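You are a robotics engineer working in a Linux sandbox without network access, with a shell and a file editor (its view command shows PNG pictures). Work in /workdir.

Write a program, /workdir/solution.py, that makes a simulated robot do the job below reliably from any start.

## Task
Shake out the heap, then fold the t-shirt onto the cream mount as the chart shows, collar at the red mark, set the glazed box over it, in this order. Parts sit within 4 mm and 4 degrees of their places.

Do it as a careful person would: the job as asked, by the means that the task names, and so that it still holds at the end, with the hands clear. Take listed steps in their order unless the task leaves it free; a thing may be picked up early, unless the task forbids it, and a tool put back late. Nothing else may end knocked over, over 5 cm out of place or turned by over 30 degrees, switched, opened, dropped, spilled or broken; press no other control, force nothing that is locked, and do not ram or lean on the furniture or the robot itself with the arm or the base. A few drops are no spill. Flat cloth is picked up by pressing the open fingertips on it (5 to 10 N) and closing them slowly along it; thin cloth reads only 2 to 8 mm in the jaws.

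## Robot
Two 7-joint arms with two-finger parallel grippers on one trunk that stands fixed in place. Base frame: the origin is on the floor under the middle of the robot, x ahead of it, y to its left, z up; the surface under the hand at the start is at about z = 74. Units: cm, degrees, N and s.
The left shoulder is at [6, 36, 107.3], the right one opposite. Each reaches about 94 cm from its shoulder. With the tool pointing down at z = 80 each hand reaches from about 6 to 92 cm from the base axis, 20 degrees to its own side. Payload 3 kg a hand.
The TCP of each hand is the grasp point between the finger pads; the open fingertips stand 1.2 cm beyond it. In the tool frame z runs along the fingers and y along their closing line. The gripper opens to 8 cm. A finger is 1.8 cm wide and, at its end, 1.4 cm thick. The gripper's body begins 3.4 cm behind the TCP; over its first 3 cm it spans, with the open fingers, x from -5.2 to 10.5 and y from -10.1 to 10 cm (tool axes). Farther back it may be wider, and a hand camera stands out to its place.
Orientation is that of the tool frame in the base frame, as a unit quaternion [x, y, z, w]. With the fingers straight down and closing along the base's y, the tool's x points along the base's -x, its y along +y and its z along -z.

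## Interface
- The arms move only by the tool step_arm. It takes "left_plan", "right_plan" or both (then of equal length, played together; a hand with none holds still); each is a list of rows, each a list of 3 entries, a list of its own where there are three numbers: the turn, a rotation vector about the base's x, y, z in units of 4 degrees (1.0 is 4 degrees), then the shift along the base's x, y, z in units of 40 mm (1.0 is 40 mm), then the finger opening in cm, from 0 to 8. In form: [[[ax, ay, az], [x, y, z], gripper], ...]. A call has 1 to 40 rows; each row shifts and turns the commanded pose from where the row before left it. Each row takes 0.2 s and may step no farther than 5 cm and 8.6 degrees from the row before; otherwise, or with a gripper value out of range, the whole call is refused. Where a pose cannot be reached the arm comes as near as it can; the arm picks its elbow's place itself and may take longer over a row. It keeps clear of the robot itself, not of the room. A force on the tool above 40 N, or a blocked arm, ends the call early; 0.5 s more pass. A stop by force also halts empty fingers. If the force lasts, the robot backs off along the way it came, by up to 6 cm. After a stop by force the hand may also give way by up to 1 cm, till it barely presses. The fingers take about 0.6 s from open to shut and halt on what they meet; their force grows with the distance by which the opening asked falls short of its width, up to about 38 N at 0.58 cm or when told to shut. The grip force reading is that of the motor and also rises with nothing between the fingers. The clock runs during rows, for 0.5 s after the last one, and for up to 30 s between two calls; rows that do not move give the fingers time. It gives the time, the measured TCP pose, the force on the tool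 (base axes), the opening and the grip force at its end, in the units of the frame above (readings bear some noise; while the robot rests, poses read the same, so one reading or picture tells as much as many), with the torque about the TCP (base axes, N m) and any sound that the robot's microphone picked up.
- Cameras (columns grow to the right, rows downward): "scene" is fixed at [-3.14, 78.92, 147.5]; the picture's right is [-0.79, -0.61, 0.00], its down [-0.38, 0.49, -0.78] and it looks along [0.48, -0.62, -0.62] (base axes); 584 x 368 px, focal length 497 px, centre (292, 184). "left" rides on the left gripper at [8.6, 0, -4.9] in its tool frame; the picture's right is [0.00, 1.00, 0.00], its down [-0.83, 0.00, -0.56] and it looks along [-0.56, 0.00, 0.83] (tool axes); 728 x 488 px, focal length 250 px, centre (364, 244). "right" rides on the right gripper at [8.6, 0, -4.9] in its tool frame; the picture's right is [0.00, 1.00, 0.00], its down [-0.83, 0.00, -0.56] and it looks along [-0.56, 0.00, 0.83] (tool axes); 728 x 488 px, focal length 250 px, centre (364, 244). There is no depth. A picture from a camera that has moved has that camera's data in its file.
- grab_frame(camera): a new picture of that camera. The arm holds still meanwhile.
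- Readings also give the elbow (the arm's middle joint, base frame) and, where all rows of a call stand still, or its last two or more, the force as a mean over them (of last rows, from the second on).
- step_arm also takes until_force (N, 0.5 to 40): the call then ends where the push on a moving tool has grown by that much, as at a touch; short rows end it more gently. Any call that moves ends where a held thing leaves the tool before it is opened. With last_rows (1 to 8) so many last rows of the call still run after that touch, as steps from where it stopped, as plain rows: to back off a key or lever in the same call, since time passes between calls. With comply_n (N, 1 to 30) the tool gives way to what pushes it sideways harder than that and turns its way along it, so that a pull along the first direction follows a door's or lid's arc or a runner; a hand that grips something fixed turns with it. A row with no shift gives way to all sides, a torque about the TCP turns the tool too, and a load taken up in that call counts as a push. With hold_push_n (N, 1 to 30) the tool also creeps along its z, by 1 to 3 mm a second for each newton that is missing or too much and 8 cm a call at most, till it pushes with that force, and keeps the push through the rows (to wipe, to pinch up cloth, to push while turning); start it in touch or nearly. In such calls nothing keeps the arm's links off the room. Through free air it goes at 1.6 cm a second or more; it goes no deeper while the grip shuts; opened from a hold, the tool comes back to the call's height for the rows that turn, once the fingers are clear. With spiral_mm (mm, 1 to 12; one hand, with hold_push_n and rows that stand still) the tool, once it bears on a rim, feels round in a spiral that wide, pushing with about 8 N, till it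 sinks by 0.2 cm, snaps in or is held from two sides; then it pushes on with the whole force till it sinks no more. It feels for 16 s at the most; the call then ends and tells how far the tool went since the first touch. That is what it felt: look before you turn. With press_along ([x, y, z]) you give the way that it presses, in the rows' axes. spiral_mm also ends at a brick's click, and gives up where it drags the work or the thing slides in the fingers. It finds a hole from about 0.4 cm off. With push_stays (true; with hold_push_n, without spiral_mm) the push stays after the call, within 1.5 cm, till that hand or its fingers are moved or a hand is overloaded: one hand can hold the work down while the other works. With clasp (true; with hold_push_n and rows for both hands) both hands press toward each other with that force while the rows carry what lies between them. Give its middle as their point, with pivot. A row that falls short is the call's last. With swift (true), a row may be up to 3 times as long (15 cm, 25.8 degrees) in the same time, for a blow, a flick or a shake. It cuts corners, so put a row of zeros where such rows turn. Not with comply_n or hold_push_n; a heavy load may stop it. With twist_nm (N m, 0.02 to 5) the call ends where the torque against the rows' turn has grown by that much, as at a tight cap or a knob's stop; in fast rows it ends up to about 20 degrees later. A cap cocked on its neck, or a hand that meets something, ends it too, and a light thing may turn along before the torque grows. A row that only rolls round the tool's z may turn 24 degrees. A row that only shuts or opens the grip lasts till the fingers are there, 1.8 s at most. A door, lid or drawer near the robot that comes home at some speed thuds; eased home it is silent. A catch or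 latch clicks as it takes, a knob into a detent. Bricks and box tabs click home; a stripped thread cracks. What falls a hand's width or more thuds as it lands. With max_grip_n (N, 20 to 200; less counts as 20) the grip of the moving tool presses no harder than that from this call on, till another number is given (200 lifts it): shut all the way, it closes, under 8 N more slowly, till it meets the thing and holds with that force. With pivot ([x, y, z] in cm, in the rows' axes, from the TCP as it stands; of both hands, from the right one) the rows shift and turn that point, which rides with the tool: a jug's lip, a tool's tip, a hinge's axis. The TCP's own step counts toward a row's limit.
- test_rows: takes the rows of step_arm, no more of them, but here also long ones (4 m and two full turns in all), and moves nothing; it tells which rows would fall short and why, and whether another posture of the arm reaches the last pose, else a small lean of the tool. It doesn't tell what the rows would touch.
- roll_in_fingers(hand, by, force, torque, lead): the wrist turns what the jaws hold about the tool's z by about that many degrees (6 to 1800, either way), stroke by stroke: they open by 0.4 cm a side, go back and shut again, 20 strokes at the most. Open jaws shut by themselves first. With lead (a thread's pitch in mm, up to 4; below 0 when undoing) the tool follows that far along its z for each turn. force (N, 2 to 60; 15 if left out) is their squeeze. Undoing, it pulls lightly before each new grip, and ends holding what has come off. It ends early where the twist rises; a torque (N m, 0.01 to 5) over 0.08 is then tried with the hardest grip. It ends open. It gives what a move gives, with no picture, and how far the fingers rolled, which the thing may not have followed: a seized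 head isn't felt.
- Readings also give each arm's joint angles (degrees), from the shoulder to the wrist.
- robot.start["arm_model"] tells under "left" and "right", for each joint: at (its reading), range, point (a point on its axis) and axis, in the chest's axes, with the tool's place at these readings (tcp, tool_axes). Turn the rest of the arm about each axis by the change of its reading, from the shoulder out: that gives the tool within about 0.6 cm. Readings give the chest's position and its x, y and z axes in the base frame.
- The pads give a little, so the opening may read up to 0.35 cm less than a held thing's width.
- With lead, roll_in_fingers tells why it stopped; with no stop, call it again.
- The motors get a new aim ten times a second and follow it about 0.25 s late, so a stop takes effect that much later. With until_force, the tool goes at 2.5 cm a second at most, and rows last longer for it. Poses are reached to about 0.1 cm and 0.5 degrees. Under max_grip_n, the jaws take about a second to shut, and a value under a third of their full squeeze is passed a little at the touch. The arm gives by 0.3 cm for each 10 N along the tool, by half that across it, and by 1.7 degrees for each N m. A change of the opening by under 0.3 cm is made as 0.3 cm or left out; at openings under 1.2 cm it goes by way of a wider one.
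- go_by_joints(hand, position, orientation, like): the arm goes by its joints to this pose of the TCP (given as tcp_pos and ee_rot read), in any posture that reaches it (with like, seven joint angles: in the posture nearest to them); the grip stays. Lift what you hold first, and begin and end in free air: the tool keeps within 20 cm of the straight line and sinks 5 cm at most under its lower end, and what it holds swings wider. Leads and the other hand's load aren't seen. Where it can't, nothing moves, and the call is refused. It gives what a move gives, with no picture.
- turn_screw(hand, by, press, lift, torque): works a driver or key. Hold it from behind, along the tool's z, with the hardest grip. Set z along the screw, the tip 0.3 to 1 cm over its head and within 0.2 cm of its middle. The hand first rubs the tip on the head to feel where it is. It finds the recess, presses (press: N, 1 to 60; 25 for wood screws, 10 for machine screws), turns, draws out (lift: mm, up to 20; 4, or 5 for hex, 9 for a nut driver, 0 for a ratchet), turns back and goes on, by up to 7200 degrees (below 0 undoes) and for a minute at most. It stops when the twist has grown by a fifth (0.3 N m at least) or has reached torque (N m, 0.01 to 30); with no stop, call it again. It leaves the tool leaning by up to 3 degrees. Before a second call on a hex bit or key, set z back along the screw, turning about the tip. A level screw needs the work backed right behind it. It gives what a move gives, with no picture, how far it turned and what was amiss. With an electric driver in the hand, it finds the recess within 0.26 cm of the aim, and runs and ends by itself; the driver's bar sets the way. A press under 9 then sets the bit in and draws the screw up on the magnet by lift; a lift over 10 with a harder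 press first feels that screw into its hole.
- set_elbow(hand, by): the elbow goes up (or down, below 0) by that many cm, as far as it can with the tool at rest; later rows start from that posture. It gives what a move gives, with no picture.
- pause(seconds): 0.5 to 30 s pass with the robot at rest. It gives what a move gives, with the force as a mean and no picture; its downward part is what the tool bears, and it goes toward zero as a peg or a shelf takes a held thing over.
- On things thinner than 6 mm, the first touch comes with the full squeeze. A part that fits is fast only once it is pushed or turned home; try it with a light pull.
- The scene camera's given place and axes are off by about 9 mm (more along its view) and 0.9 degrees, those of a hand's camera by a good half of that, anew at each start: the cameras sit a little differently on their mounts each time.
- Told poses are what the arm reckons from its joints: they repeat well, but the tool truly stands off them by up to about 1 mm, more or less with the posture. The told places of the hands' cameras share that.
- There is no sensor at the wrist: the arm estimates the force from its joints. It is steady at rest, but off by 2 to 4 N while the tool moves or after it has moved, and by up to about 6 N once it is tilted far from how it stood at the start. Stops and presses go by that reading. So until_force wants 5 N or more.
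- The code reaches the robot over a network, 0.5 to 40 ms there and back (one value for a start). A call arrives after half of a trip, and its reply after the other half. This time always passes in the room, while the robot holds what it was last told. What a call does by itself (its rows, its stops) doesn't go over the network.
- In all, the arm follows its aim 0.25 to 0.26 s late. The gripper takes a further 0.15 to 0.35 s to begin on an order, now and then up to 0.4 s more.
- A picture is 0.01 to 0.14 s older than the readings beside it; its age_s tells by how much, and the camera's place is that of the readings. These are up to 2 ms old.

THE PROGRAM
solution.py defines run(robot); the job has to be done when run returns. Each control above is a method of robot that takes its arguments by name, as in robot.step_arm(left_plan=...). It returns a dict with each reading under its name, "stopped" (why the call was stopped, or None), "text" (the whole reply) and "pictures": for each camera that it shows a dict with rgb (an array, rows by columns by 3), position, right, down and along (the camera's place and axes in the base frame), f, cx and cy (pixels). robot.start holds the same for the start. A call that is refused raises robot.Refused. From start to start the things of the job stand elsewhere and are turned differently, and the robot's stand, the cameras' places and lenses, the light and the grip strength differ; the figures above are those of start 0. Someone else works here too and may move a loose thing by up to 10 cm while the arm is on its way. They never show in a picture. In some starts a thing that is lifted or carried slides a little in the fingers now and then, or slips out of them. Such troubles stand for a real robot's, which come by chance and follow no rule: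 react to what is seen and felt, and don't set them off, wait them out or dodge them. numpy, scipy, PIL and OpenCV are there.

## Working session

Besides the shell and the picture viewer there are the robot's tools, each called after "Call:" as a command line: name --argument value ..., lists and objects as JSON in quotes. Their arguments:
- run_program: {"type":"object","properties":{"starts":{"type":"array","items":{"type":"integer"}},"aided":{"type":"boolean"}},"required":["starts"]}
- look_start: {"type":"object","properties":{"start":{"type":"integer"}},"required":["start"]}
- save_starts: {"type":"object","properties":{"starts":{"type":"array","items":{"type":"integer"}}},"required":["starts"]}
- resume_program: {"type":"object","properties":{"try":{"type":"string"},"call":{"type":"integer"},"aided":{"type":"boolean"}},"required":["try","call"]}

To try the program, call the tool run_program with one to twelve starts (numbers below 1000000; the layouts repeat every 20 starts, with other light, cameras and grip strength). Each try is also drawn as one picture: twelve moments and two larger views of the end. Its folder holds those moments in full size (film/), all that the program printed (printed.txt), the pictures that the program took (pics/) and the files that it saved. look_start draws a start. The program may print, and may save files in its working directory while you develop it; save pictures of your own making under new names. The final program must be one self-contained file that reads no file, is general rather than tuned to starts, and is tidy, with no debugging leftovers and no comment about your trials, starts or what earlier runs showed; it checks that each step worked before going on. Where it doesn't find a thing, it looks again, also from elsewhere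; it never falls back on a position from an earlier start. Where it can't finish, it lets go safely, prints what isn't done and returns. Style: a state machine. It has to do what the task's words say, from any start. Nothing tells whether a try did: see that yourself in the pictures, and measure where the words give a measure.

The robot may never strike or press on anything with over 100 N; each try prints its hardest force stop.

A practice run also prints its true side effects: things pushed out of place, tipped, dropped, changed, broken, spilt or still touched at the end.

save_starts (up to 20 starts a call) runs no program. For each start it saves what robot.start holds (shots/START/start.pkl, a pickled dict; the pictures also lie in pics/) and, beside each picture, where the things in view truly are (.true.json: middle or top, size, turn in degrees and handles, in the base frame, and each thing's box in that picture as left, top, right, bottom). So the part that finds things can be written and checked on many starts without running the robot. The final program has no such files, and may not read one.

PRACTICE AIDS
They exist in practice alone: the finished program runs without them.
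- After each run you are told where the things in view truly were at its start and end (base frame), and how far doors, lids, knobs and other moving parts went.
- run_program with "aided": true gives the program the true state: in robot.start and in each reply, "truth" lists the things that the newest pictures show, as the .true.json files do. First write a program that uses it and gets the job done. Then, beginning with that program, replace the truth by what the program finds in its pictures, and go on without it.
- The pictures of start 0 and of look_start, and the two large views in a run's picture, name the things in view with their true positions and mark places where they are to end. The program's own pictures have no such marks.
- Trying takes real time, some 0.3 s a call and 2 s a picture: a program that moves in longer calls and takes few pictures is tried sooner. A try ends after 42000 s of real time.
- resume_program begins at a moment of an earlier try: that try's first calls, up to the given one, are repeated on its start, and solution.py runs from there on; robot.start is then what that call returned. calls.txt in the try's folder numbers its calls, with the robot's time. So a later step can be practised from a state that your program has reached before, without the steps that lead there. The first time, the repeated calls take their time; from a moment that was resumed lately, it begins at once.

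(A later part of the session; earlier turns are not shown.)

Call:
run_program --starts '[0,1,2,43,44,45,46,47,48,49,50,51]' --aided true

```text
start 0: the program ran to its end; ended at 29 s after 26 calls; force stops 1, the hardest at 98 N; side effects: ks cover is still touched; picture: runs/009_start0/film.png
truly, at the start (base frame, cm): baby t-shirt middle [45.0, 25.0, 77.1], its own corners (two of the hem, then the upper outer ends) [[41.8, 22.7, 74.1], [40.0, 29.7, 74.1], [41.1, 31.1, 74.1], [51.4, 20.1, 74.1]], the middle of its top edge [45.3, 29.2, 77.8], 21% lying open; glazed box middle [49.3, -11.6, 77.5], turned -11.0 degrees; cream mount middle [44.0, 58.5, 75.0], turned -90.0 degrees; folding chart middle [68.3, 25.2, 87.3], turned -90.0 degrees; box frame back middle [44.0, 58.5, 74.4], turned -90.0 degrees
truly, at the end (base frame, cm): baby t-shirt middle [45.0, 25.0, 77.1], its own corners (two of the hem, then the upper outer ends) [[41.8, 22.7, 74.1], [40.0, 29.7, 74.1], [41.1, 31.1, 74.1], [51.4, 20.1, 74.1]], the middle of its top edge [45.3, 29.2, 77.8], 21% lying open; glazed box middle [44.2, -19.3, 77.5], turned 0.0 degrees; cream mount middle [44.0, 58.5, 75.0], turned -90.0 degrees; box frame back middle [44.0, 58.5, 74.4], turned -90.0 degrees; card tray middle [69.6, 70.5, 76.7], turned 88.0 degrees; folding chart middle [68.3, 25.2, 87.3], turned -90.0 degrees
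t=17.4 w=49 survey done
t=29.0 w=84 TROUBLE park_box stopped in row 11 (right hand): the force on the tool passed its limit at 98 N (the readings are from after the stop); the commanded pose is now the measured one l [50.4, 59.2, 98.7, -0.2, 22.1, -0.0] F[1.1, -0.6, -1.0] g8.00/0 | r [34.0, -19.4, 81.1, 90.4, 0.2, 0.1] F[1.5, -0.5, -0.6] g1.20/38

start 1: the program ran to its end; ended at 31 s after 26 calls; force stops 1, the hardest at 40 N; side effects: ks cover is still touched; picture: runs/009_start1/film.png
truly, at the start (base frame, cm): baby t-shirt middle [44.9, 26.0, 77.2], its own corners (two of the hem, then the upper outer ends) [[49.8, 29.3, 74.2], [45.7, 28.4, 74.2], [36.9, 31.5, 74.5], [48.1, 17.3, 74.1]], the middle of its top edge [36.6, 21.5, 75.0], 24% lying open; glazed box middle [43.1, -3.3, 77.5], turned -22.0 degrees; cream mount middle [44.0, 58.5, 75.0], turned -90.0 degrees; box frame back middle [44.0, 58.5, 74.4], turned -90.0 degrees; folding chart middle [72.2, 22.3, 87.3], turned -93.0 degrees
truly, at the end (base frame, cm): baby t-shirt middle [44.9, 26.0, 77.2], its own corners (two of the hem, then the upper outer ends) [[49.8, 29.3, 74.2], [45.7, 28.4, 74.2], [36.9, 31.5, 74.5], [48.1, 17.3, 74.1]], the middle of its top edge [36.6, 21.5, 75.0], 24% lying open; glazed box middle [48.1, -19.2, 77.5], turned 1.0 degrees; cream mount middle [44.0, 58.5, 75.0], turned -90.0 degrees; box frame back middle [44.0, 58.5, 74.4], turned -90.0 degrees; card tray middle [71.7, 63.0, 76.7], turned 82.0 degrees
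t=17.8 w=50 survey done
t=30.5 w=89 TROUBLE park_box stopped in row 17 (right hand): the force on the tool passed its limit at 40 N (the readings are from after the stop); the commanded pose is now the measured one l [50.9, 59.0, 98.8, -0.1, 22.3, -0.0] F[0.1, -0.4, 3.2] g8.00/0 | r [37.8, -19.6, 81.1, 90.6, 0.5, 0.2] F[-0.2, -2.3, 1.4] g1.20/22

start 2: the program ran to its end; ended at 115 s after 67 calls; force stops 0; side effects: none; picture: runs/009_start2/film.png
truly, at the start (base frame, cm): baby t-shirt middle [49.9, 31.0, 77.2], its own corners (two of the hem, then the upper outer ends) [[54.8, 34.3, 74.2], [50.7, 33.4, 74.2], [41.9, 36.5, 74.5], [53.1, 22.3, 74.1]], the middle of its top edge [41.6, 26.5, 75.0], 24% lying open; glazed box middle [42.8, -3.1, 77.5], turned -12.0 degrees; cream mount middle [49.0, 63.5, 75.0], turned -90.0 degrees; box frame back middle [49.0, 63.5, 74.4], turned -90.0 degrees; folding chart middle [73.3, 26.8, 87.3], turned -89.0 degrees
truly, at the end (base frame, cm): baby t-shirt middle [74.0, 72.2, 76.8], its own corners (two of the hem, then the upper outer ends) [[76.7, 77.7, 74.5], [73.3, 73.0, 74.5], [64.7, 72.3, 75.8], [84.6, 71.7, 74.5]], the middle of its top edge [70.0, 63.2, 74.6], 27% lying open; glazed box middle [48.8, 63.7, 78.4], turned -90.0 degrees; cream mount middle [48.9, 63.6, 75.0], turned -90.0 degrees; box frame back middle [48.8, 63.5, 74.4], turned -90.0 degrees; card tray middle [76.8, 66.5, 76.7], turned 89.0 degrees; folding chart middle [73.3, 26.8, 87.3], turned -89.0 degrees
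t=18.5 w=53 survey done
t=34.8 w=98 park_box done
t=34.8 w=98 fix [-0.25  0.02 -0.84  0.12  0.04 -0.01] [-0.34  0.12 -0.53  0.26  0.31 -0.11]
t=34.8 w=98 mount err [-0.05  0.01] -0.29 box err [0.2  0.05] 0.0
t=34.8 w=98 table -21.0 -90.0 35.099999999999994 far 11.8 true 14.649999999999999 box [ 22.7 -77.7]
t=38.5 w=106 close -15 13 l [31.0, 10.5, 88.0, -89.8, -15.1, -0.0] F[-0.3, 1.5, -0.5] g4.00/0 | r [31.0, -2.4, 87.9, 90.3, -15.0, -0.2] F[0.1, -0.2, 0.7] g3.96/0
t=40.6 w=113 close -15 11 l [31.0, 9.5, 88.0, -89.8, -15.1, -0.0] F[-0.6, 1.6, 0.5] g4.00/0 | r [31.0, -1.4, 88.0, 89.9, -15.1, 0.2] F[0.4, -1.3, -0.2] g3.96/0
t=42.8 w=118 close -8 11 l [31.0, 9.5, 88.0, -90.2, -7.8, 0.0] F[0.1, 1.4, -0.4] g4.00/0 | r [31.0, -1.5, 88.0, 89.9, -7.9, 0.0] F[1.6, -2.4, -0.2] g3.96/0
t=44.7 w=123 close 0 13 l [31.0, 10.5, 88.0, -89.9, -0.2, -0.0] F[0.5, 2.4, -0.2] g4.00/0 | r [31.0, -2.5, 88.0, 90.0, 0.1, -0.1] F[-0.2, -0.8, -0.1] g3.96/0
t=57.3 w=301 shake_out done
t=74.6 w=370 fetch_box done
t=110.8 w=495 set_box done
   seated? [48.75 63.7 ] -0.46 [81.81 81.86 81.84 81.89]
t=114.9 w=505 check_box done

start 43: the program ran to its end; ended at 22 s after 23 calls; force stops 0; side effects: none; picture: runs/009_start43/film.png
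truly, at the start (base frame, cm): baby t-shirt middle [45.0, 25.0, 77.1], its own corners (two of the hem, then the upper outer ends) [[41.8, 22.7, 74.1], [40.0, 29.7, 74.1], [41.1, 31.1, 74.1], [51.4, 20.1, 74.1]], the middle of its top edge [45.3, 29.2, 77.8], 21% lying open; glazed box middle [43.7, 0.5, 77.5], turned -110.0 degrees; cream mount middle [44.0, 58.5, 75.0], turned -90.0 degrees; box frame back middle [44.0, 58.5, 74.4], turned -90.0 degrees; folding chart middle [71.1, 21.0, 87.3], turned -91.0 degrees
truly, at the end (base frame, cm): baby t-shirt middle [45.0, 25.0, 77.1], its own corners (two of the hem, then the upper outer ends) [[41.8, 22.7, 74.1], [40.0, 29.7, 74.1], [41.1, 31.1, 74.1], [51.4, 20.1, 74.1]], the middle of its top edge [45.3, 29.2, 77.8], 21% lying open; glazed box middle [37.3, -1.0, 77.5], turned -109.0 degrees; cream mount middle [44.0, 58.5, 75.0], turned -90.0 degrees; box frame back middle [44.0, 58.5, 74.4], turned -90.0 degrees; card tray middle [70.3, 62.4, 76.7], turned 85.0 degrees; folding chart middle [71.1, 21.0, 87.3], turned -91.0 degrees
t=17.6 w=49 survey done
t=21.9 w=61 TROUBLE park_box the box is no longer where it was seen l [50.7, 58.1, 98.7, 0.2, 21.9, 0.2] F[-0.5, -2.4, 1.3] g7.99/0 | r [40.0, -9.1, 86.2, 159.3, 33.9, 0.2] F[1.4, 1.3, -2.3] g4.00/0

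start 44: the program ran to its end; ended at 35 s after 26 calls; force stops 1, the hardest at 89 N; side effects: ks cover is still touched; picture: runs/009_start44/film.png
truly, at the start (base frame, cm): baby t-shirt middle [45.0, 25.0, 77.1], its own corners (two of the hem, then the upper outer ends) [[41.8, 22.7, 74.1], [40.0, 29.7, 74.1], [41.1, 31.1, 74.1], [51.4, 20.1, 74.1]], the middle of its top edge [45.3, 29.2, 77.8], 21% lying open; glazed box middle [43.8, -4.2, 77.5], turned 78.0 degrees; folding chart middle [71.5, 23.9, 87.3], turned -87.0 degrees; cream mount middle [44.0, 58.5, 75.0], turned -90.0 degrees; box frame back middle [44.0, 58.5, 74.4], turned -90.0 degrees
truly, at the end (base frame, cm): baby t-shirt middle [45.0, 25.0, 77.1], its own corners (two of the hem, then the upper outer ends) [[41.8, 22.7, 74.1], [40.0, 29.7, 74.1], [41.1, 31.1, 74.1], [51.4, 20.1, 74.1]], the middle of its top edge [45.3, 29.2, 77.8], 21% lying open; glazed box middle [47.2, -19.6, 77.5], turned 0.0 degrees; cream mount middle [44.0, 58.5, 75.0], turned -90.0 degrees; box frame back middle [44.0, 58.5, 74.4], turned -90.0 degrees; card tray middle [70.2, 64.9, 76.7], turned 91.0 degrees; folding chart middle [71.5, 23.9, 87.3], turned -87.0 degrees
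t=19.6 w=55 survey done
t=35.3 w=98 TROUBLE park_box stopped in row 24 (right hand): the force on the tool passed its limit at 89 N (the readings are from after the stop); the commanded pose is now the measured one l [49.8, 58.9, 98.8, -0.2, 21.9, -0.0] F[1.7, -1.2, 0.4] g8.00/0 | r [36.9, -19.5, 81.0, 90.2, 0.0, 0.0] F[-0.6, -1.7, 1.5] g1.19/32

start 45: the program ran to its end; ended at 34 s after 26 calls; force stops 1, the hardest at 113 N; side effects: ks cover is still touched; picture: runs/009_start45/film.png
truly, at the start (base frame, cm): baby t-shirt middle [44.9, 26.0, 77.2], its own corners (two of the hem, then the upper outer ends) [[49.8, 29.3, 74.2], [45.7, 28.4, 74.2], [36.9, 31.5, 74.5], [48.1, 17.3, 74.1]], the middle of its top edge [36.6, 21.5, 75.0], 24% lying open; glazed box middle [43.0, -12.3, 77.5], turned 70.0 degrees; cream mount middle [44.0, 58.5, 75.0], turned -90.0 degrees; box frame back middle [44.0, 58.5, 74.4], turned -90.0 degrees; folding chart middle [71.6, 24.3, 87.3], turned -86.0 degrees
truly, at the end (base frame, cm): baby t-shirt middle [44.9, 26.0, 77.2], its own corners (two of the hem, then the upper outer ends) [[49.8, 29.3, 74.2], [45.7, 28.4, 74.2], [36.9, 31.5, 74.5], [48.1, 17.3, 74.1]], the middle of its top edge [36.6, 21.5, 75.0], 24% lying open; glazed box middle [46.8, -19.5, 77.5], turned 0.0 degrees; cream mount middle [44.0, 58.5, 75.0], turned -90.0 degrees; box frame back middle [44.0, 58.5, 74.4], turned -90.0 degrees; card tray middle [70.7, 69.5, 76.7], turned 91.0 degrees; folding chart middle [71.6, 24.3, 87.3], turned -86.0 degrees
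t=19.0 w=57 survey done
t=34.1 w=97 TROUBLE park_box stopped in row 20 (right hand): the force on the tool passed its limit at 113 N (the readings are from after the stop); the commanded pose is now the measured one l [49.4, 58.5, 98.8, -0.5, 21.9, 0.1] F[-1.2, 0.9, 0.3] g8.01/0 | r [36.5, -19.5, 81.0, 89.8, -0.3, 0.2] F[-1.5, 0.7, 0.0] g1.17/45

start 46: the program ran to its end; ended at 18 s after 19 calls; force stops 0; side effects: none; picture: runs/009_start46/film.png
truly, at the start (base frame, cm): baby t-shirt middle [45.1, 24.0, 77.2], its own corners (two of the hem, then the upper outer ends) [[40.2, 20.8, 74.2], [44.3, 21.6, 74.2], [53.1, 18.6, 74.5], [41.9, 32.7, 74.1]], the middle of its top edge [53.4, 28.6, 75.0], 24% lying open; glazed box middle [42.6, -6.3, 77.5], turned 58.0 degrees; cream mount middle [44.0, 58.5, 75.0], turned -90.0 degrees; box frame back middle [44.0, 58.5, 74.4], turned -90.0 degrees; folding chart middle [72.5, 24.9, 87.3], turned -90.0 degrees; card tray middle [69.7, 63.6, 76.7], turned 90.0 degrees
truly, at the end (base frame, cm): baby t-shirt middle [45.1, 24.0, 77.2], its own corners (two of the hem, then the upper outer ends) [[40.2, 20.8, 74.2], [44.3, 21.6, 74.2], [53.1, 18.6, 74.5], [41.9, 32.7, 74.1]], the middle of its top edge [53.4, 28.6, 75.0], 24% lying open; glazed box middle [42.6, -6.3, 77.5], turned 58.0 degrees; cream mount middle [44.0, 58.5, 75.0], turned -90.0 degrees; box frame back middle [44.0, 58.5, 74.4], turned -90.0 degrees; card tray middle [69.7, 63.6, 76.7], turned 90.0 degrees; folding chart middle [72.5, 24.9, 87.3], turned -90.0 degrees
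t=17.4 w=51 TROUBLE survey the right camera's views do not agree l [50.1, 58.7, 98.7, -0.2, 21.9, -0.0] F[1.1, 0.9, -1.0] g8.00/0 | r [47.4, -7.2, 104.3, -0.1, 21.9, 0.3] F[1.0, -1.3, 0.3] g8.00/0

start 47: the program ran to its end; ended at 22 s after 23 calls; force stops 0; side effects: none; picture: runs/009_start47/film.png
truly, at the start (base frame, cm): baby t-shirt middle [44.9, 26.0, 77.2], its own corners (two of the hem, then the upper outer ends) [[49.8, 29.3, 74.2], [45.7, 28.4, 74.2], [36.9, 31.5, 74.5], [48.1, 17.3, 74.1]], the middle of its top edge [36.6, 21.5, 75.0], 24% lying open; glazed box middle [42.6, -12.0, 77.5], turned 176.0 degrees; cream mount middle [44.0, 58.5, 75.0], turned -90.0 degrees; box frame back middle [44.0, 58.5, 74.4], turned -90.0 degrees; folding chart middle [66.0, 23.2, 87.3], turned -90.0 degrees
truly, at the end (base frame, cm): baby t-shirt middle [44.9, 26.0, 77.2], its own corners (two of the hem, then the upper outer ends) [[49.8, 29.3, 74.2], [45.7, 28.4, 74.2], [36.9, 31.5, 74.5], [48.1, 17.3, 74.1]], the middle of its top edge [36.6, 21.5, 75.0], 24% lying open; glazed box middle [48.7, -13.7, 77.5], turned 176.0 degrees; cream mount middle [44.0, 58.5, 75.0], turned -90.0 degrees; box frame back middle [44.0, 58.5, 74.4], turned -90.0 degrees; card tray middle [73.1, 64.6, 76.7], turned 88.0 degrees; folding chart middle [66.0, 23.2, 87.3], turned -90.0 degrees
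t=18.5 w=52 survey done
t=21.9 w=63 TROUBLE park_box the box is no longer where it was seen l [49.3, 58.7, 98.7, 0.0, 22.0, -0.2] F[2.1, -0.5, -0.4] g7.99/0 | r [32.2, -11.3, 86.1, 85.9, 34.1, -0.2] F[-1.3, -0.3, -0.8] g4.00/0

start 48: the program ran to its end; ended at 50 s after 33 calls; force stops 0; side effects: none; picture: runs/009_start48/film.png
truly, at the start (base frame, cm): baby t-shirt middle [55.1, 35.0, 77.1], its own corners (two of the hem, then the upper outer ends) [[58.2, 37.3, 74.1], [60.0, 30.3, 74.1], [58.9, 28.9, 74.1], [48.6, 39.9, 74.1]], the middle of its top edge [54.7, 30.8, 77.8], 21% lying open; glazed box middle [52.3, 9.5, 77.5], turned -157.0 degrees; cream mount middle [54.0, 68.5, 75.0], turned -90.0 degrees; box frame back middle [54.0, 68.5, 74.4], turned -90.0 degrees
truly, at the end (base frame, cm): baby t-shirt middle [70.1, 74.1, 78.5], its own corners (two of the hem, then the upper outer ends) [[72.3, 74.0, 77.6], [75.3, 70.8, 74.6], [72.3, 68.4, 75.7], [61.3, 77.9, 75.6]], the middle of its top edge [69.6, 67.9, 78.8], 21% lying open; glazed box middle [75.7, -9.6, 77.5], turned 180.0 degrees; cream mount middle [54.0, 68.5, 75.0], turned -90.0 degrees; box frame back middle [54.0, 68.5, 74.4], turned -90.0 degrees; card tray middle [82.4, 73.6, 76.7], turned 83.0 degrees
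t=20.1 w=55 survey done
t=37.6 w=105 park_box done
t=37.6 w=105 fix [-0.06  0.34  0.25  0.05 -0.29  0.01] [-0.09  0.31  0.06 -0.38  0.09 -0.12]
t=37.6 w=105 mount err [-0.07 -0.04] 0.4 box err [-0.22  0.13] 180.0
t=37.6 w=105 table -21.0 -90.0 34.099999999999994 far 10.8 true 19.049999999999997 box [ 21.5 -78. ]
t=47.4 w=299 shake_out done
t=49.7 w=305 TROUBLE fetch_box a hand did not reach its place l [64.0, 68.5, 108.0, 0.1, -0.1, -0.0] F[0.0, 0.2, 2.1] g6.03/0 | r [71.3, -8.6, 107.1, -0.1, 18.6, -0.0] F[-1.0, 1.4, 0.9] g7.99/0

start 49: the program ran to its end; ended at 20 s after 19 calls; force stops 0; side effects: none; picture: runs/009_start49/film.png
truly, at the start (base frame, cm): baby t-shirt middle [50.1, 29.0, 77.2], its own corners (two of the hem, then the upper outer ends) [[45.2, 25.8, 74.2], [49.3, 26.6, 74.2], [58.1, 23.6, 74.5], [46.9, 37.8, 74.1]], the middle of its top edge [58.4, 33.6, 75.0], 24% lying open; glazed box middle [48.0, -4.4, 77.5], turned -14.0 degrees; cream mount middle [49.0, 63.5, 75.0], turned -90.0 degrees; box frame back middle [49.0, 63.5, 74.4], turned -90.0 degrees; folding chart middle [74.9, 23.9, 87.3], turned -92.0 degrees
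truly, at the end (base frame, cm): baby t-shirt middle [50.1, 29.0, 77.2], its own corners (two of the hem, then the upper outer ends) [[45.2, 25.8, 74.2], [49.3, 26.6, 74.2], [58.1, 23.6, 74.5], [46.9, 37.8, 74.1]], the middle of its top edge [58.4, 33.6, 75.0], 24% lying open; glazed box middle [48.0, -4.4, 77.5], turned -14.0 degrees; cream mount middle [49.0, 63.5, 75.0], turned -90.0 degrees; box frame back middle [49.0, 63.5, 74.4], turned -90.0 degrees; card tray middle [78.4, 64.8, 76.7], turned 93.0 degrees; folding chart middle [74.9, 23.9, 87.3], turned -92.0 degrees
t=19.9 w=55 TROUBLE survey the right camera's views do not agree l [54.2, 63.4, 98.8, -0.0, 22.0, 0.2] F[1.5, 0.6, 0.5] g8.01/0 | r [53.6, -4.7, 104.3, 0.4, 21.8, -0.0] F[-0.6, -1.4, 0.0] g8.01/0

start 50: the program ran to its end; ended at 29 s after 26 calls; force stops 1, the hardest at 71 N; side effects: ks cover is still touched; picture: runs/009_start50/film.png
truly, at the start (base frame, cm): baby t-shirt middle [45.0, 25.0, 77.1], its own corners (two of the hem, then the upper outer ends) [[41.8, 22.7, 74.1], [40.0, 29.7, 74.1], [41.1, 31.1, 74.1], [51.4, 20.1, 74.1]], the middle of its top edge [45.3, 29.2, 77.8], 21% lying open; glazed box middle [43.5, 1.8, 77.5], turned -12.0 degrees; folding chart middle [71.5, 23.3, 87.3], turned -94.0 degrees; cream mount middle [44.0, 58.5, 75.0], turned -90.0 degrees; box frame back middle [44.0, 58.5, 74.4], turned -90.0 degrees
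truly, at the end (base frame, cm): baby t-shirt middle [45.0, 25.0, 77.1], its own corners (two of the hem, then the upper outer ends) [[41.8, 22.7, 74.1], [40.0, 29.7, 74.1], [41.1, 31.1, 74.1], [51.4, 20.1, 74.1]], the middle of its top edge [45.3, 29.2, 77.8], 21% lying open; glazed box middle [49.0, -19.5, 77.5], turned 0.0 degrees; cream mount middle [44.0, 58.5, 75.0], turned -90.0 degrees; box frame back middle [44.0, 58.5, 74.4], turned -90.0 degrees; card tray middle [70.7, 66.8, 76.7], turned 91.0 degrees; folding chart middle [71.5, 23.3, 87.3], turned -94.0 degrees
t=18.5 w=50 survey done
t=28.7 w=76 TROUBLE park_box stopped in row 12 (right hand): the force on the tool passed its limit at 71 N (the readings are from after the stop); the commanded pose is now the measured one l [50.6, 58.8, 98.8, 0.2, 21.8, 0.4] F[0.7, 0.4, -2.4] g8.01/0 | r [38.6, -19.6, 81.0, 90.1, -0.0, 0.2] F[-0.5, -4.0, 2.4] g1.17/44

start 51: the program ran to its end; ended at 21 s after 23 calls; force stops 0; side effects: none; picture: runs/009_start51/film.png
truly, at the start (base frame, cm): baby t-shirt middle [45.1, 30.0, 77.1], its own corners (two of the hem, then the upper outer ends) [[48.2, 32.3, 74.1], [50.0, 25.3, 74.1], [48.9, 23.9, 74.1], [38.6, 34.9, 74.1]], the middle of its top edge [44.7, 25.8, 77.8], 21% lying open; glazed box middle [47.6, -3.9, 77.5], turned 178.0 degrees; cream mount middle [44.0, 63.5, 75.0], turned -90.0 degrees; box frame back middle [44.0, 63.5, 74.4], turned -90.0 degrees; folding chart middle [73.1, 28.3, 87.3], turned -90.0 degrees
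truly, at the end (base frame, cm): baby t-shirt middle [45.1, 30.0, 77.1], its own corners (two of the hem, then the upper outer ends) [[48.2, 32.3, 74.1], [50.0, 25.3, 74.1], [48.9, 23.9, 74.1], [38.6, 34.9, 74.1]], the middle of its top edge [44.7, 25.8, 77.8], 21% lying open; glazed box middle [41.1, -5.0, 77.5], turned 177.0 degrees; cream mount middle [44.0, 63.5, 75.0], turned -90.0 degrees; box frame back middle [44.0, 63.5, 74.4], turned -90.0 degrees; card tray middle [72.7, 70.8, 76.7], turned 84.0 degrees; folding chart middle [73.1, 28.3, 87.3], turned -90.0 degrees
t=17.7 w=52 survey done
t=21.1 w=63 TROUBLE park_box the box is no longer where it was seen l [50.1, 62.8, 98.7, 0.0, 22.4, 0.0] F[0.2, 1.4, 1.2] g8.02/0 | r [37.3, -3.4, 86.2, 87.9, 33.9, -0.2] F[-2.1, 1.8, 0.0] g3.99/0
```

View /workdir/runs/009_start45/film.png

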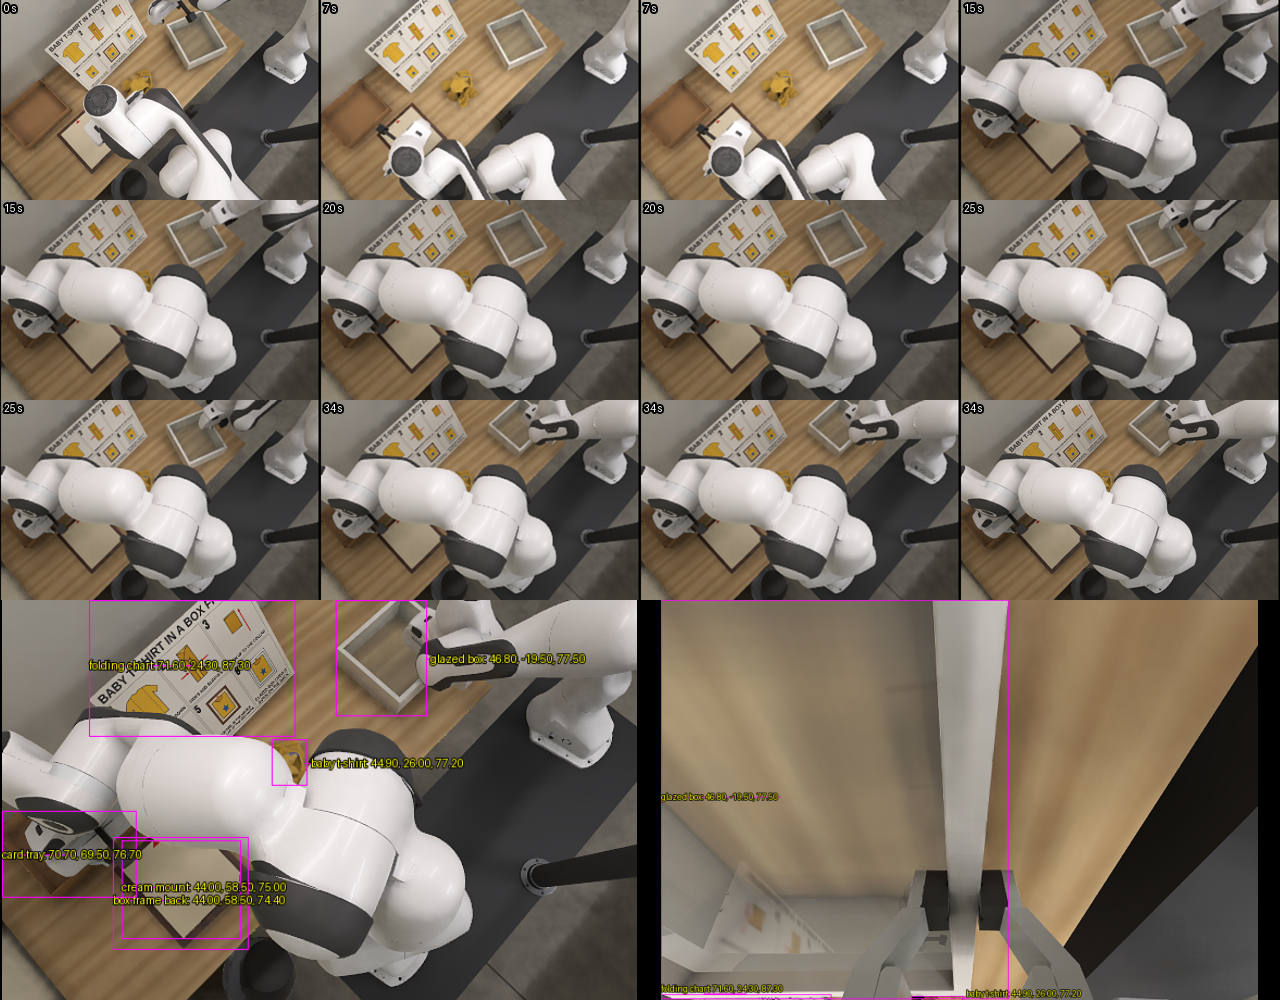

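```bash
cd /workdir; ls runs/009_start45/pics runs/009_start45/film; tail -8 runs/009_start45/log.txt | cut -c1-420; python3 dev/m.py 009_start45 3 0.7
```

```text
runs/009_start45/film:
00_0s.png
01_7s.png
02_7s.png
03_15s.png
04_15s.png
05_20s.png
06_20s.png
07_25s.png
08_25s.png
09_34s.png
10_34s.png
11_34s.png

runs/009_start45/pics:
000_left.json
000_left.png
000_right.json
000_right.png
000_scene.json
000_scene.png
003_left.json
003_left.png
006_left.json
006_left.png
008_left.json
008_left.png
010_left.json
010_left.png
012_right.json
012_right.png
015_right.json
015_right.png
017_right.json
017_right.png
019_right.json
019_right.png
021_right.json
021_right.png
024_right.json
024_right.png
030_left.json
030_left.png
031_right.json
031_right.png
19 frame right [{'centre': [44.9, 26.0, 77.2], 'corners': [[36.6, 21.5, 75.0], [49.4, 15.9, 74.4], [53.4, 30.2, 75.2], [37.6, 32.3, 74.6]], 'top_z': 84.7, 'own_corners': [[49.8, 29.3, 74.2], [45.7, 28.4, 74.2], [36.9, 31.5, 74.5], [48.1, 17.3, 74.1]], 'lies_open': 0.24, 'neck': [36.6, 21.5, 75.0]}, {'centre': [43.0, -12.3, 77.5], 'yaw': 70.0, 'tilt': 0}, {'centre': [44.0, 58.5, 75.0], 'yaw': -90.0, 'tilt': 0}]
20 t=23.5 w=66 n=13 ['swift'] r [39.61, -22.22, 86.21] F[-0.4, 0.9, 0.8] M[-0.13, -0.04, 0.07] g3.99/0 J[21, -5, 0, 162, -102, 22, -41] ["right joints allow a turn about the tool's z of: [160.0, -160.0]"]
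21 frame right [{'centre': [44.9, 26.0, 77.2], 'corners': [[36.6, 21.5, 75.0], [49.4, 15.9, 74.4], [53.4, 30.2, 75.2], [37.6, 32.3, 74.6]], 'top_z': 84.7, 'own_corners': [[49.8, 29.3, 74.2], [45.7, 28.4, 74.2], [36.9, 31.5, 74.5], [48.1, 17.3, 74.1]], 'lies_open': 0.24, 'neck': [36.6, 21.5, 75.0]}, {'centre': [43.0, -12.3, 77.5], 'yaw': 70.0, 'tilt': 0}, {'centre': [44.0, 58.5, 75.0], 'yaw': -90.0, 'tilt': 0}]
22 t=25.3 w=71 n=4 ['swift'] r [39.71, -22.13, 84.14] F[-0.6, -0.4, 0.5] M[-0.03, -0.12, 0.18] g3.99/0 J[26, 0, -4, 162, 0, 18, -139] ["right joints allow a turn about the tool's z of: [250.0, -70.0]"]
23 t=27.6 w=76 n=6 [] r [39.64, -22.15, 81.15] F[-0.2, -0.1, 0.5] M[-0.17, -0.34, 0.11] g1.17/44 J[26, 6, -4, 162, 1, 11, -138] ["right joints allow a turn about the tool's z of: [300.0, -120.0]"]
24 t=34.1 w=97 n=29 [] r [36.51, -19.47, 81.03] F[-1.5, 0.7, 0.0] M[-0.43, -0.19, 0.15] g1.17/45 J[118, 33, -73, 158, 72, 34, -111] ["right joints allow a turn about the tool's z of: [230.0, -130.0]", 'stops so far: 1, the hardest at 113 N', 'stopped in row 20 (right hand): the force on the tool passed its limit at 113 N (the readings are from after the stop); the commanded pose is now the measured one']
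25 frame left [{'centre': [44.9, 26.0, 77.2], 'corners': [[36.6, 21.5, 75.0], [49.4, 15.9, 74.4], [53.4, 30.2, 75.2], [37.6, 32.3, 74.6]], 'top_z': 84.7, 'own_corners': [[49.8, 29.3, 74.2], [45.7, 28.4, 74.2], [36.9, 31.5, 74.5], [48.1, 17.3, 74.1]], 'lies_open': 0.24, 'neck': [36.6, 21.5, 75.0]}, {'centre': [46.8, -19.5, 77.5], 'yaw': 0.0, 'tilt': 0}, {'centre': [44.0, 58.5, 75.0], 'yaw': -90.0, 'tilt': 0}]
26 frame right [{'centre': [44.9, 26.0, 77.2], 'corners': [[36.6, 21.5, 75.0], [49.4, 15.9, 74.4], [53.4, 30.2, 75.2], [37.6, 32.3, 74.6]], 'top_z': 84.7, 'own_corners': [[49.8, 29.3, 74.2], [45.7, 28.4, 74.2], [36.9, 31.5, 74.5], [48.1, 17.3, 74.1]], 'lies_open': 0.24, 'neck': [36.6, 21.5, 75.0]}, {'centre': [46.8, -19.5, 77.5], 'yaw': 0.0, 'tilt': 0}, {'centre': [44.0, 58.5, 75.0], 'yaw': -90.0, 'tilt': 0}]
/workdir/runs/009_start45 12
```

View /workdir/pics/t.png

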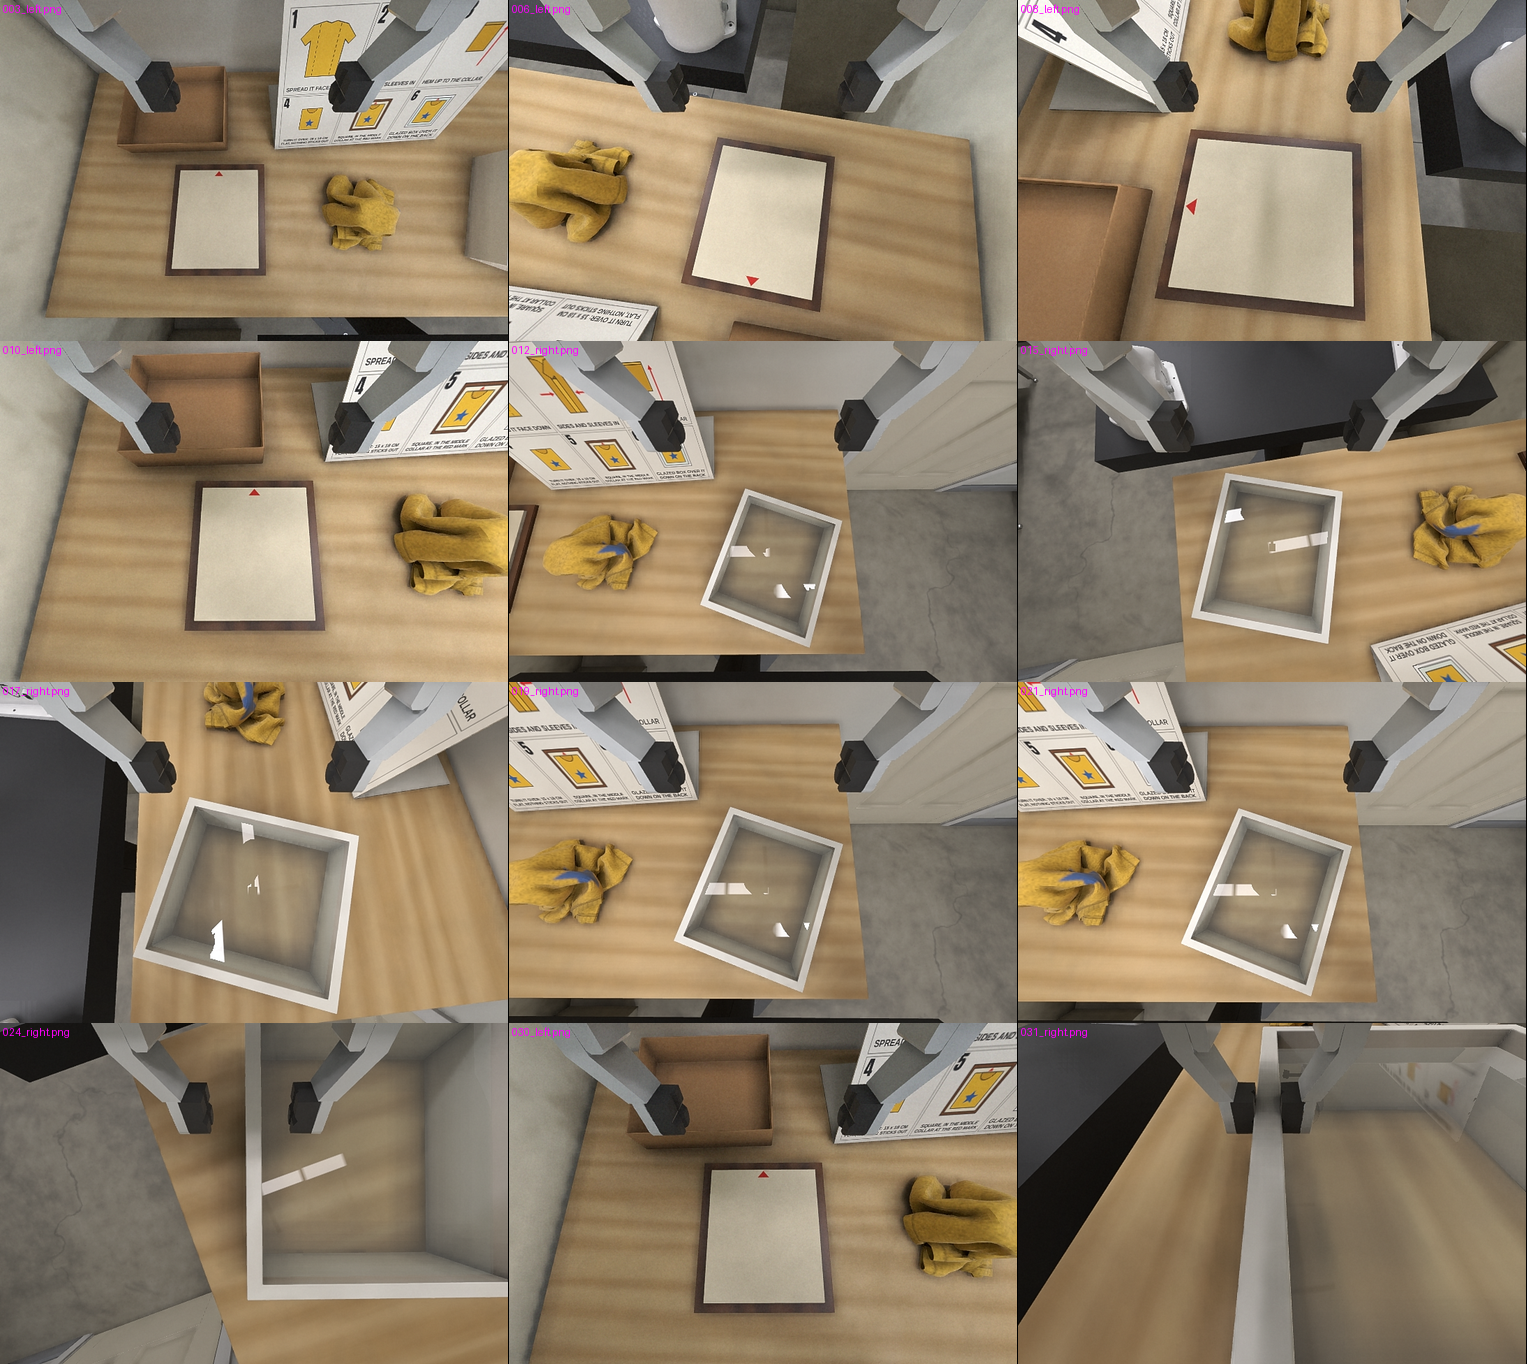

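```bash
cd /workdir; cat dev/kin.py; python3 - <<'E'
import pickle
s=pickle.load(open('shots/0/start.pkl','rb'))
for j in s['arm_model']['right'].items(): print(j)
E
for s in 0 1 44 45 50 2 48; do echo == $s; grep -v frame runs/009_start$s/log.txt | sed -n 11,15p | cut -c1-170; done
```

```text
"""Offline arm model and a mock robot for dry runs."""
import pickle, numpy as np
from scipy.spatial.transform import Rotation as Rot
S = pickle.load(open('/workdir/shots/0/start.pkl', 'rb'))
M = S['arm_model']; CH = np.array([0, 0, 107.3])

def fk(h, q):
    m = M[h]; R = np.eye(3); t = np.zeros(3); pts = []; axs = []
    for a, p, q0, qi in zip(m['axis'], m['point'], m['at'], q):
        a = np.array(a); p = np.array(p)
        pts.append(R @ p + t + CH); axs.append(R @ a)
        Ri = Rot.from_rotvec(a / np.linalg.norm(a) * np.radians(qi - q0)).as_matrix()
        t = R @ (p - Ri @ p) + t; R = R @ Ri
    return R @ np.array(m['tcp']) + t + CH, R @ np.array(m['tool_axes']).T, np.array(pts), np.array(axs)

def ik(h, p, R, q, iters=30):
    q = np.array(q, float); rng = np.array(M[h]['range'])
    for _ in range(iters):
        x, Rx, pts, axs = fk(h, q)
        e = np.r_[p - x, 20 * Rot.from_matrix(R @ Rx.T).as_rotvec()]
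        if np.linalg.norm(e) < 0.02: break
        J = np.vstack([np.cross(axs, x - pts).T, 20 * axs.T])
        mid = rng.mean(1); half = (rng[:, 1] - rng[:, 0]) / 2
        w = 1 - 0.97 * np.abs((q - mid) / half) ** 6
        Jw = J * w
        Jp = Jw.T @ np.linalg.inv(Jw @ Jw.T + 4 * np.eye(6))
        dq = w * (Jp @ e)
        g = -((q - mid) / half) ** 5 * 0.03; g[2] += -0.002 * np.radians(q[2])
        dq += g - w * (Jp @ (J @ g))
        q = np.clip(q + np.degrees(np.clip(dq, -0.2, 0.2)), rng[:, 0], rng[:, 1])
    x, Rx, pts, axs = fk(h, q)
    return q, np.linalg.norm(p - x), np.degrees(Rot.from_matrix(R @ Rx.T).magnitude()), pts


class Mock:
    """Kinematic stand-in: follows rows, reports IK misses; truth comes from a callback."""
    class Refused(Exception): pass
    def __init__(self, s, truth=None, picture=None, verbose=True):
        import json, copy
        self.start = pickle.load(open(f'/workdir/shots/{s % 20}/start.pkl', 'rb'))
        T = {}
        for c in ('scene', 'left', 'right'):
            for t in json.load(open(f'/workdir/shots/{s % 20}/pics/000_{c}.true.json'))['things']: T[t['name']] = t
        self.T = T; self.truth = truth; self.picture = picture; self.t = 0.0
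        self.p = {h: np.array(self.start[h + '_tcp_pos']) for h in ('left', 'right')}
        self.r = {h: Rot.from_quat(self.start[h + '_ee_rot']) for h in self.p}
        self.q = {h: np.array(self.start[h + '_joint angles']) for h in self.p}
        self.g = {h: 8.0 for h in self.p}; self.calls = 0
    def state(self):
        d = {'stopped': None, 'text': '', 'time': self.t, 'pictures': {}}
        for h in self.p:
            d.update({h + '_tcp_pos': self.p[h].round(2).tolist(), h + '_ee_rot': self.r[h].as_quat().tolist(), h + '_contact_force': [0, 0, 0], h + '_moment': [0, 0, 0],
                      h + '_finger_gap': max(self.g[h], 0.4), h + '_finger_force': 0, h + '_joint angles': self.q[h].round().tolist()})
        return d
    def step_arm(self, left_plan=None, right_plan=None, swift=False, **kw):
        plans = {h: p for h, p in (('left', left_plan), ('right', right_plan)) if p}
        assert plans and len({len(p) for p in plans.values()}) == 1
        assert not (swift and 'hold_push_n' in kw)
        n = len(next(iter(plans.values()))); assert 1 <= n <= 40; self.calls += 1
        for i in range(n):
            for h, p in plans.items():
                a, s, g = p[i]; k = 3 if swift else 1
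                assert np.linalg.norm(a) * 4 <= 8.6 * k and np.linalg.norm(s) * 4 <= 5 * k and 0 <= g <= 8, (h, p[i])
                self.p[h] = self.p[h] + 4 * np.array(s); self.r[h] = Rot.from_rotvec(4 * np.array(a), degrees=True) * self.r[h]; self.g[h] = g
                self.q[h], e, an, pts = ik(h, self.p[h], self.r[h].as_matrix(), self.q[h], 12)
                if e > 0.5 or an > 2: print('      IK miss', h, self.p[h].round(1), round(e, 1), round(an), self.q[h].round())
            self.t += 0.2
        self.t += 0.5
        return self.state()
    def pause(self, seconds):
        self.t += seconds; return self.state()
    def grab_frame(self, camera):
        return {'stopped': None, 'truth': self.truth(self) if self.truth else list(self.T.values()), 'pictures': {camera: self.picture(self, camera)} if self.picture else {}}
('at', [33.59, 13.95, 4.78, 107.18, -1.33, 58.92, 38.9])
('range', [[-164.0, 164.0], [-99.0, 99.0], [-164.0, 164.0], [6.0, 174.0], [-164.0, 164.0], [-33.0, 179.0], [-209.0, 119.0]])
('point', [[6.0, -36.0, 0.0], [6.0, -36.0, 0.0], [12.35, -31.78, 30.67], [18.61, -26.8, 28.69], [47.63, -3.61, 15.93], [47.63, -3.61, 15.93], [54.48, 1.92, 5.23]])
('axis', [[0.0, 0.0, 1.0], [-0.5532, 0.833, 0.0], [0.2009, 0.1334, 0.9705], [-0.6187, 0.7854, 0.0201], [0.6663, 0.5381, -0.5162], [-0.6282, 0.7781, 0.0002], [0.0, 0.0002, -1.0]])
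('slides', [False, False, False, False, False, False, False])
('tcp', [54.48, 1.92, -4.77])
('tool_axes', [[-1.0, -0.0003, 0.0], [-0.0003, 1.0, 0.0002], [0.0, 0.0002, -1.0]])
== 0
20 t=20.8 w=58 n=8 ['swift'] r [39.08, -9.64, 86.1] F[-1.1, -1.1, 0.8] M[0.05, -0.07, 0.09] g4.01/0 J[37, 16, 8, 131, -23, 64, -18] ["right joints allow a turn about the 
22 t=22.1 w=63 n=4 ['swift'] r [39.24, -9.69, 84.2] F[-0.2, -0.8, -0.1] M[-0.06, 0.04, 0.05] g4.01/0 J[27, 7, 11, 152, -3, 22, -39] ["right joints allow a turn about the 
23 t=24.4 w=68 n=6 [] r [39.12, -9.65, 81.12] F[-1.2, -1.6, 1.5] M[0.11, 0.21, 0.11] g1.18/39 J[28, 13, 9, 151, -8, 16, -35] ["right joints allow a turn about the tool's 
24 t=29.0 w=84 n=20 [] r [33.97, -19.41, 81.07] F[1.5, -0.5, -0.6] M[-0.05, 0.15, 0.01] g1.20/38 J[119, 20, -72, 163, 62, 22, -103] ["right joints allow a turn about the 
== 1
20 t=21.1 w=59 n=7 ['swift'] r [33.53, 0.53, 86.23] F[-1.7, 2.0, 2.0] M[0.09, -0.14, 0.34] g4.00/0 J[47, 23, 9, 120, -10, 72, -6] ["right joints allow a turn about the to
22 t=22.4 w=64 n=4 ['swift'] r [33.56, 0.57, 84.12] F[-1.1, -0.1, 0.4] M[-0.02, -0.03, 0.14] g4.00/0 J[42, 11, 10, 146, -6, 24, -10] ["right joints allow a turn about the
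23 t=24.7 w=71 n=6 [] r [33.52, 0.46, 81.16] F[-1.2, -0.1, 0.9] M[0.02, -0.01, 0.18] g1.20/22 J[42, 16, 10, 145, -7, 19, -10] ["right joints allow a turn about the tool's
24 t=30.5 w=89 n=23 [] r [37.8, -19.61, 81.06] F[-0.2, -2.3, 1.4] M[0.23, 0.07, 0.26] g1.20/22 J[109, 25, -68, 157, 62, 26, -107] ["right joints allow a turn about the to
== 44
20 t=24.1 w=65 n=13 ['swift'] r [41.59, -14.26, 86.14] F[-0.1, 0.6, -0.1] M[0.17, 0.17, 0.0] g4.00/0 J[23, 2, 8, 154, -96, 23, -46] ["right joints allow a turn about the 
22 t=25.7 w=69 n=4 ['swift'] r [41.78, -14.39, 84.18] F[1.4, 1.5, 0.2] M[-0.24, 0.19, -0.11] g4.00/0 J[11, 7, 19, 153, -6, 22, -132] ["right joints allow a turn about the
23 t=28.1 w=75 n=6 [] r [41.7, -14.39, 81.15] F[0.1, 1.8, 1.0] M[-0.12, -0.17, -0.02] g1.18/32 J[9, 13, 19, 152, -15, 16, -126] ["right joints allow a turn about the tool
24 t=35.3 w=98 n=32 [] r [36.9, -19.5, 81.05] F[-0.6, -1.7, 1.5] M[-0.03, 0.05, -0.07] g1.19/32 J[114, 28, -70, 158, 67, 28, -109] ["right joints allow a turn about the t
== 45
20 t=23.5 w=66 n=13 ['swift'] r [39.61, -22.22, 86.21] F[-0.4, 0.9, 0.8] M[-0.13, -0.04, 0.07] g3.99/0 J[21, -5, 0, 162, -102, 22, -41] ["right joints allow a turn about 
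22 t=25.3 w=71 n=4 ['swift'] r [39.71, -22.13, 84.14] F[-0.6, -0.4, 0.5] M[-0.03, -0.12, 0.18] g3.99/0 J[26, 0, -4, 162, 0, 18, -139] ["right joints allow a turn about th
23 t=27.6 w=76 n=6 [] r [39.64, -22.15, 81.15] F[-0.2, -0.1, 0.5] M[-0.17, -0.34, 0.11] g1.17/44 J[26, 6, -4, 162, 1, 11, -138] ["right joints allow a turn about the tool
24 t=34.1 w=97 n=29 [] r [36.51, -19.47, 81.03] F[-1.5, 0.7, 0.0] M[-0.43, -0.19, 0.15] g1.17/45 J[118, 33, -73, 158, 72, 34, -111] ["right joints allow a turn about the 
== 50
20 t=21.8 w=57 n=7 ['swift'] r [33.38, 3.92, 86.16] F[-0.5, -0.5, -0.2] M[0.19, -0.17, 0.28] g3.99/0 J[46, 26, 14, 114, -16, 74, -8] ["right joints allow a turn about the
22 t=23.2 w=61 n=4 ['swift'] r [33.44, 3.89, 84.19] F[1.8, -0.8, 1.4] M[0.16, 0.28, 0.12] g3.99/0 J[37, 15, 17, 140, -10, 26, -15] ["right joints allow a turn about the t
23 t=25.5 w=67 n=6 [] r [33.38, 3.92, 81.09] F[1.2, -1.7, 1.0] M[0.18, 0.11, 0.25] g1.17/44 J[38, 20, 15, 140, -13, 22, -14] ["right joints allow a turn about the tool's 
24 t=28.7 w=76 n=12 [] r [38.64, -19.59, 81.02] F[-0.5, -4.0, 2.4] M[0.3, -0.04, 0.1] g1.17/44 J[12, 7, 13, 161, -7, 12, -58] ["right joints allow a turn about the tool's
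== 2
20 t=21.7 w=62 n=7 ['swift'] r [32.81, -1.07, 86.12] F[-1.4, 1.2, 1.2] M[-0.01, -0.1, 0.04] g4.00/0 J[43, 20, 14, 125, -17, 69, -10] ["right joints allow a turn about the
22 t=23.1 w=65 n=4 ['swift'] r [32.74, -1.16, 84.11] F[-0.2, -0.1, 0.1] M[0.02, 0.07, -0.03] g4.00/0 J[35, 9, 16, 149, -6, 22, -22] ["right joints allow a turn about the 
23 t=25.6 w=71 n=6 [] r [32.62, -1.12, 81.19] F[-1.1, -0.1, 0.6] M[0.05, 0.06, 0.02] g1.19/35 J[36, 14, 14, 148, -11, 18, -18] ["right joints allow a turn about the tool'
24 t=30.6 w=88 n=19 [] r [61.26, -14.44, 81.17] F[0.8, -0.7, 0.8] M[0.15, 0.21, 0.03] g1.19/35 J[14, 31, 8, 117, -7, 32, -64] ["right joints allow a turn about the tool's
25 t=32.9 w=93 n=3 [] r [61.36, -14.46, 86.18] F[0.5, -0.6, -0.5] M[0.01, 0.17, 0.01] g3.47/0 J[13, 25, 8, 118, -6, 37, -64] ["right joints allow a turn about the tool's 
== 48
20 t=23.9 w=66 n=10 ['swift'] r [42.59, 5.7, 86.15] F[-1.1, 1.1, 2.1] M[0.0, 0.02, 0.05] g4.00/0 J[44, 30, 13, 110, -37, 68, -33] ["right joints allow a turn about the to
22 t=25.2 w=70 n=4 ['swift'] r [42.78, 5.6, 84.16] F[0.8, 0.0, 1.2] M[-0.19, 0.22, -0.11] g4.00/0 J[26, 24, 22, 126, -18, 32, -52] ["right joints allow a turn about the t
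23 t=27.6 w=75 n=6 [] r [42.79, 5.58, 81.09] F[1.7, -0.5, -0.2] M[-0.05, 0.21, -0.04] g1.18/44 J[26, 28, 21, 125, -20, 30, -51] ["right joints allow a turn about the tool
24 t=33.4 w=96 n=23 [] r [65.34, -9.51, 81.18] F[1.4, 0.1, 2.0] M[-0.24, 0.52, -0.22] g1.18/44 J[11, 39, 14, 103, -14, 39, -57] ["right joints allow a turn about the tool
25 t=35.7 w=101 n=3 [] r [65.39, -9.52, 86.13] F[0.6, 1.3, 1.7] M[-0.32, 0.09, 0.12] g3.48/0 J[10, 34, 16, 104, -13, 44, -58] ["right joints allow a turn about the tool's
```

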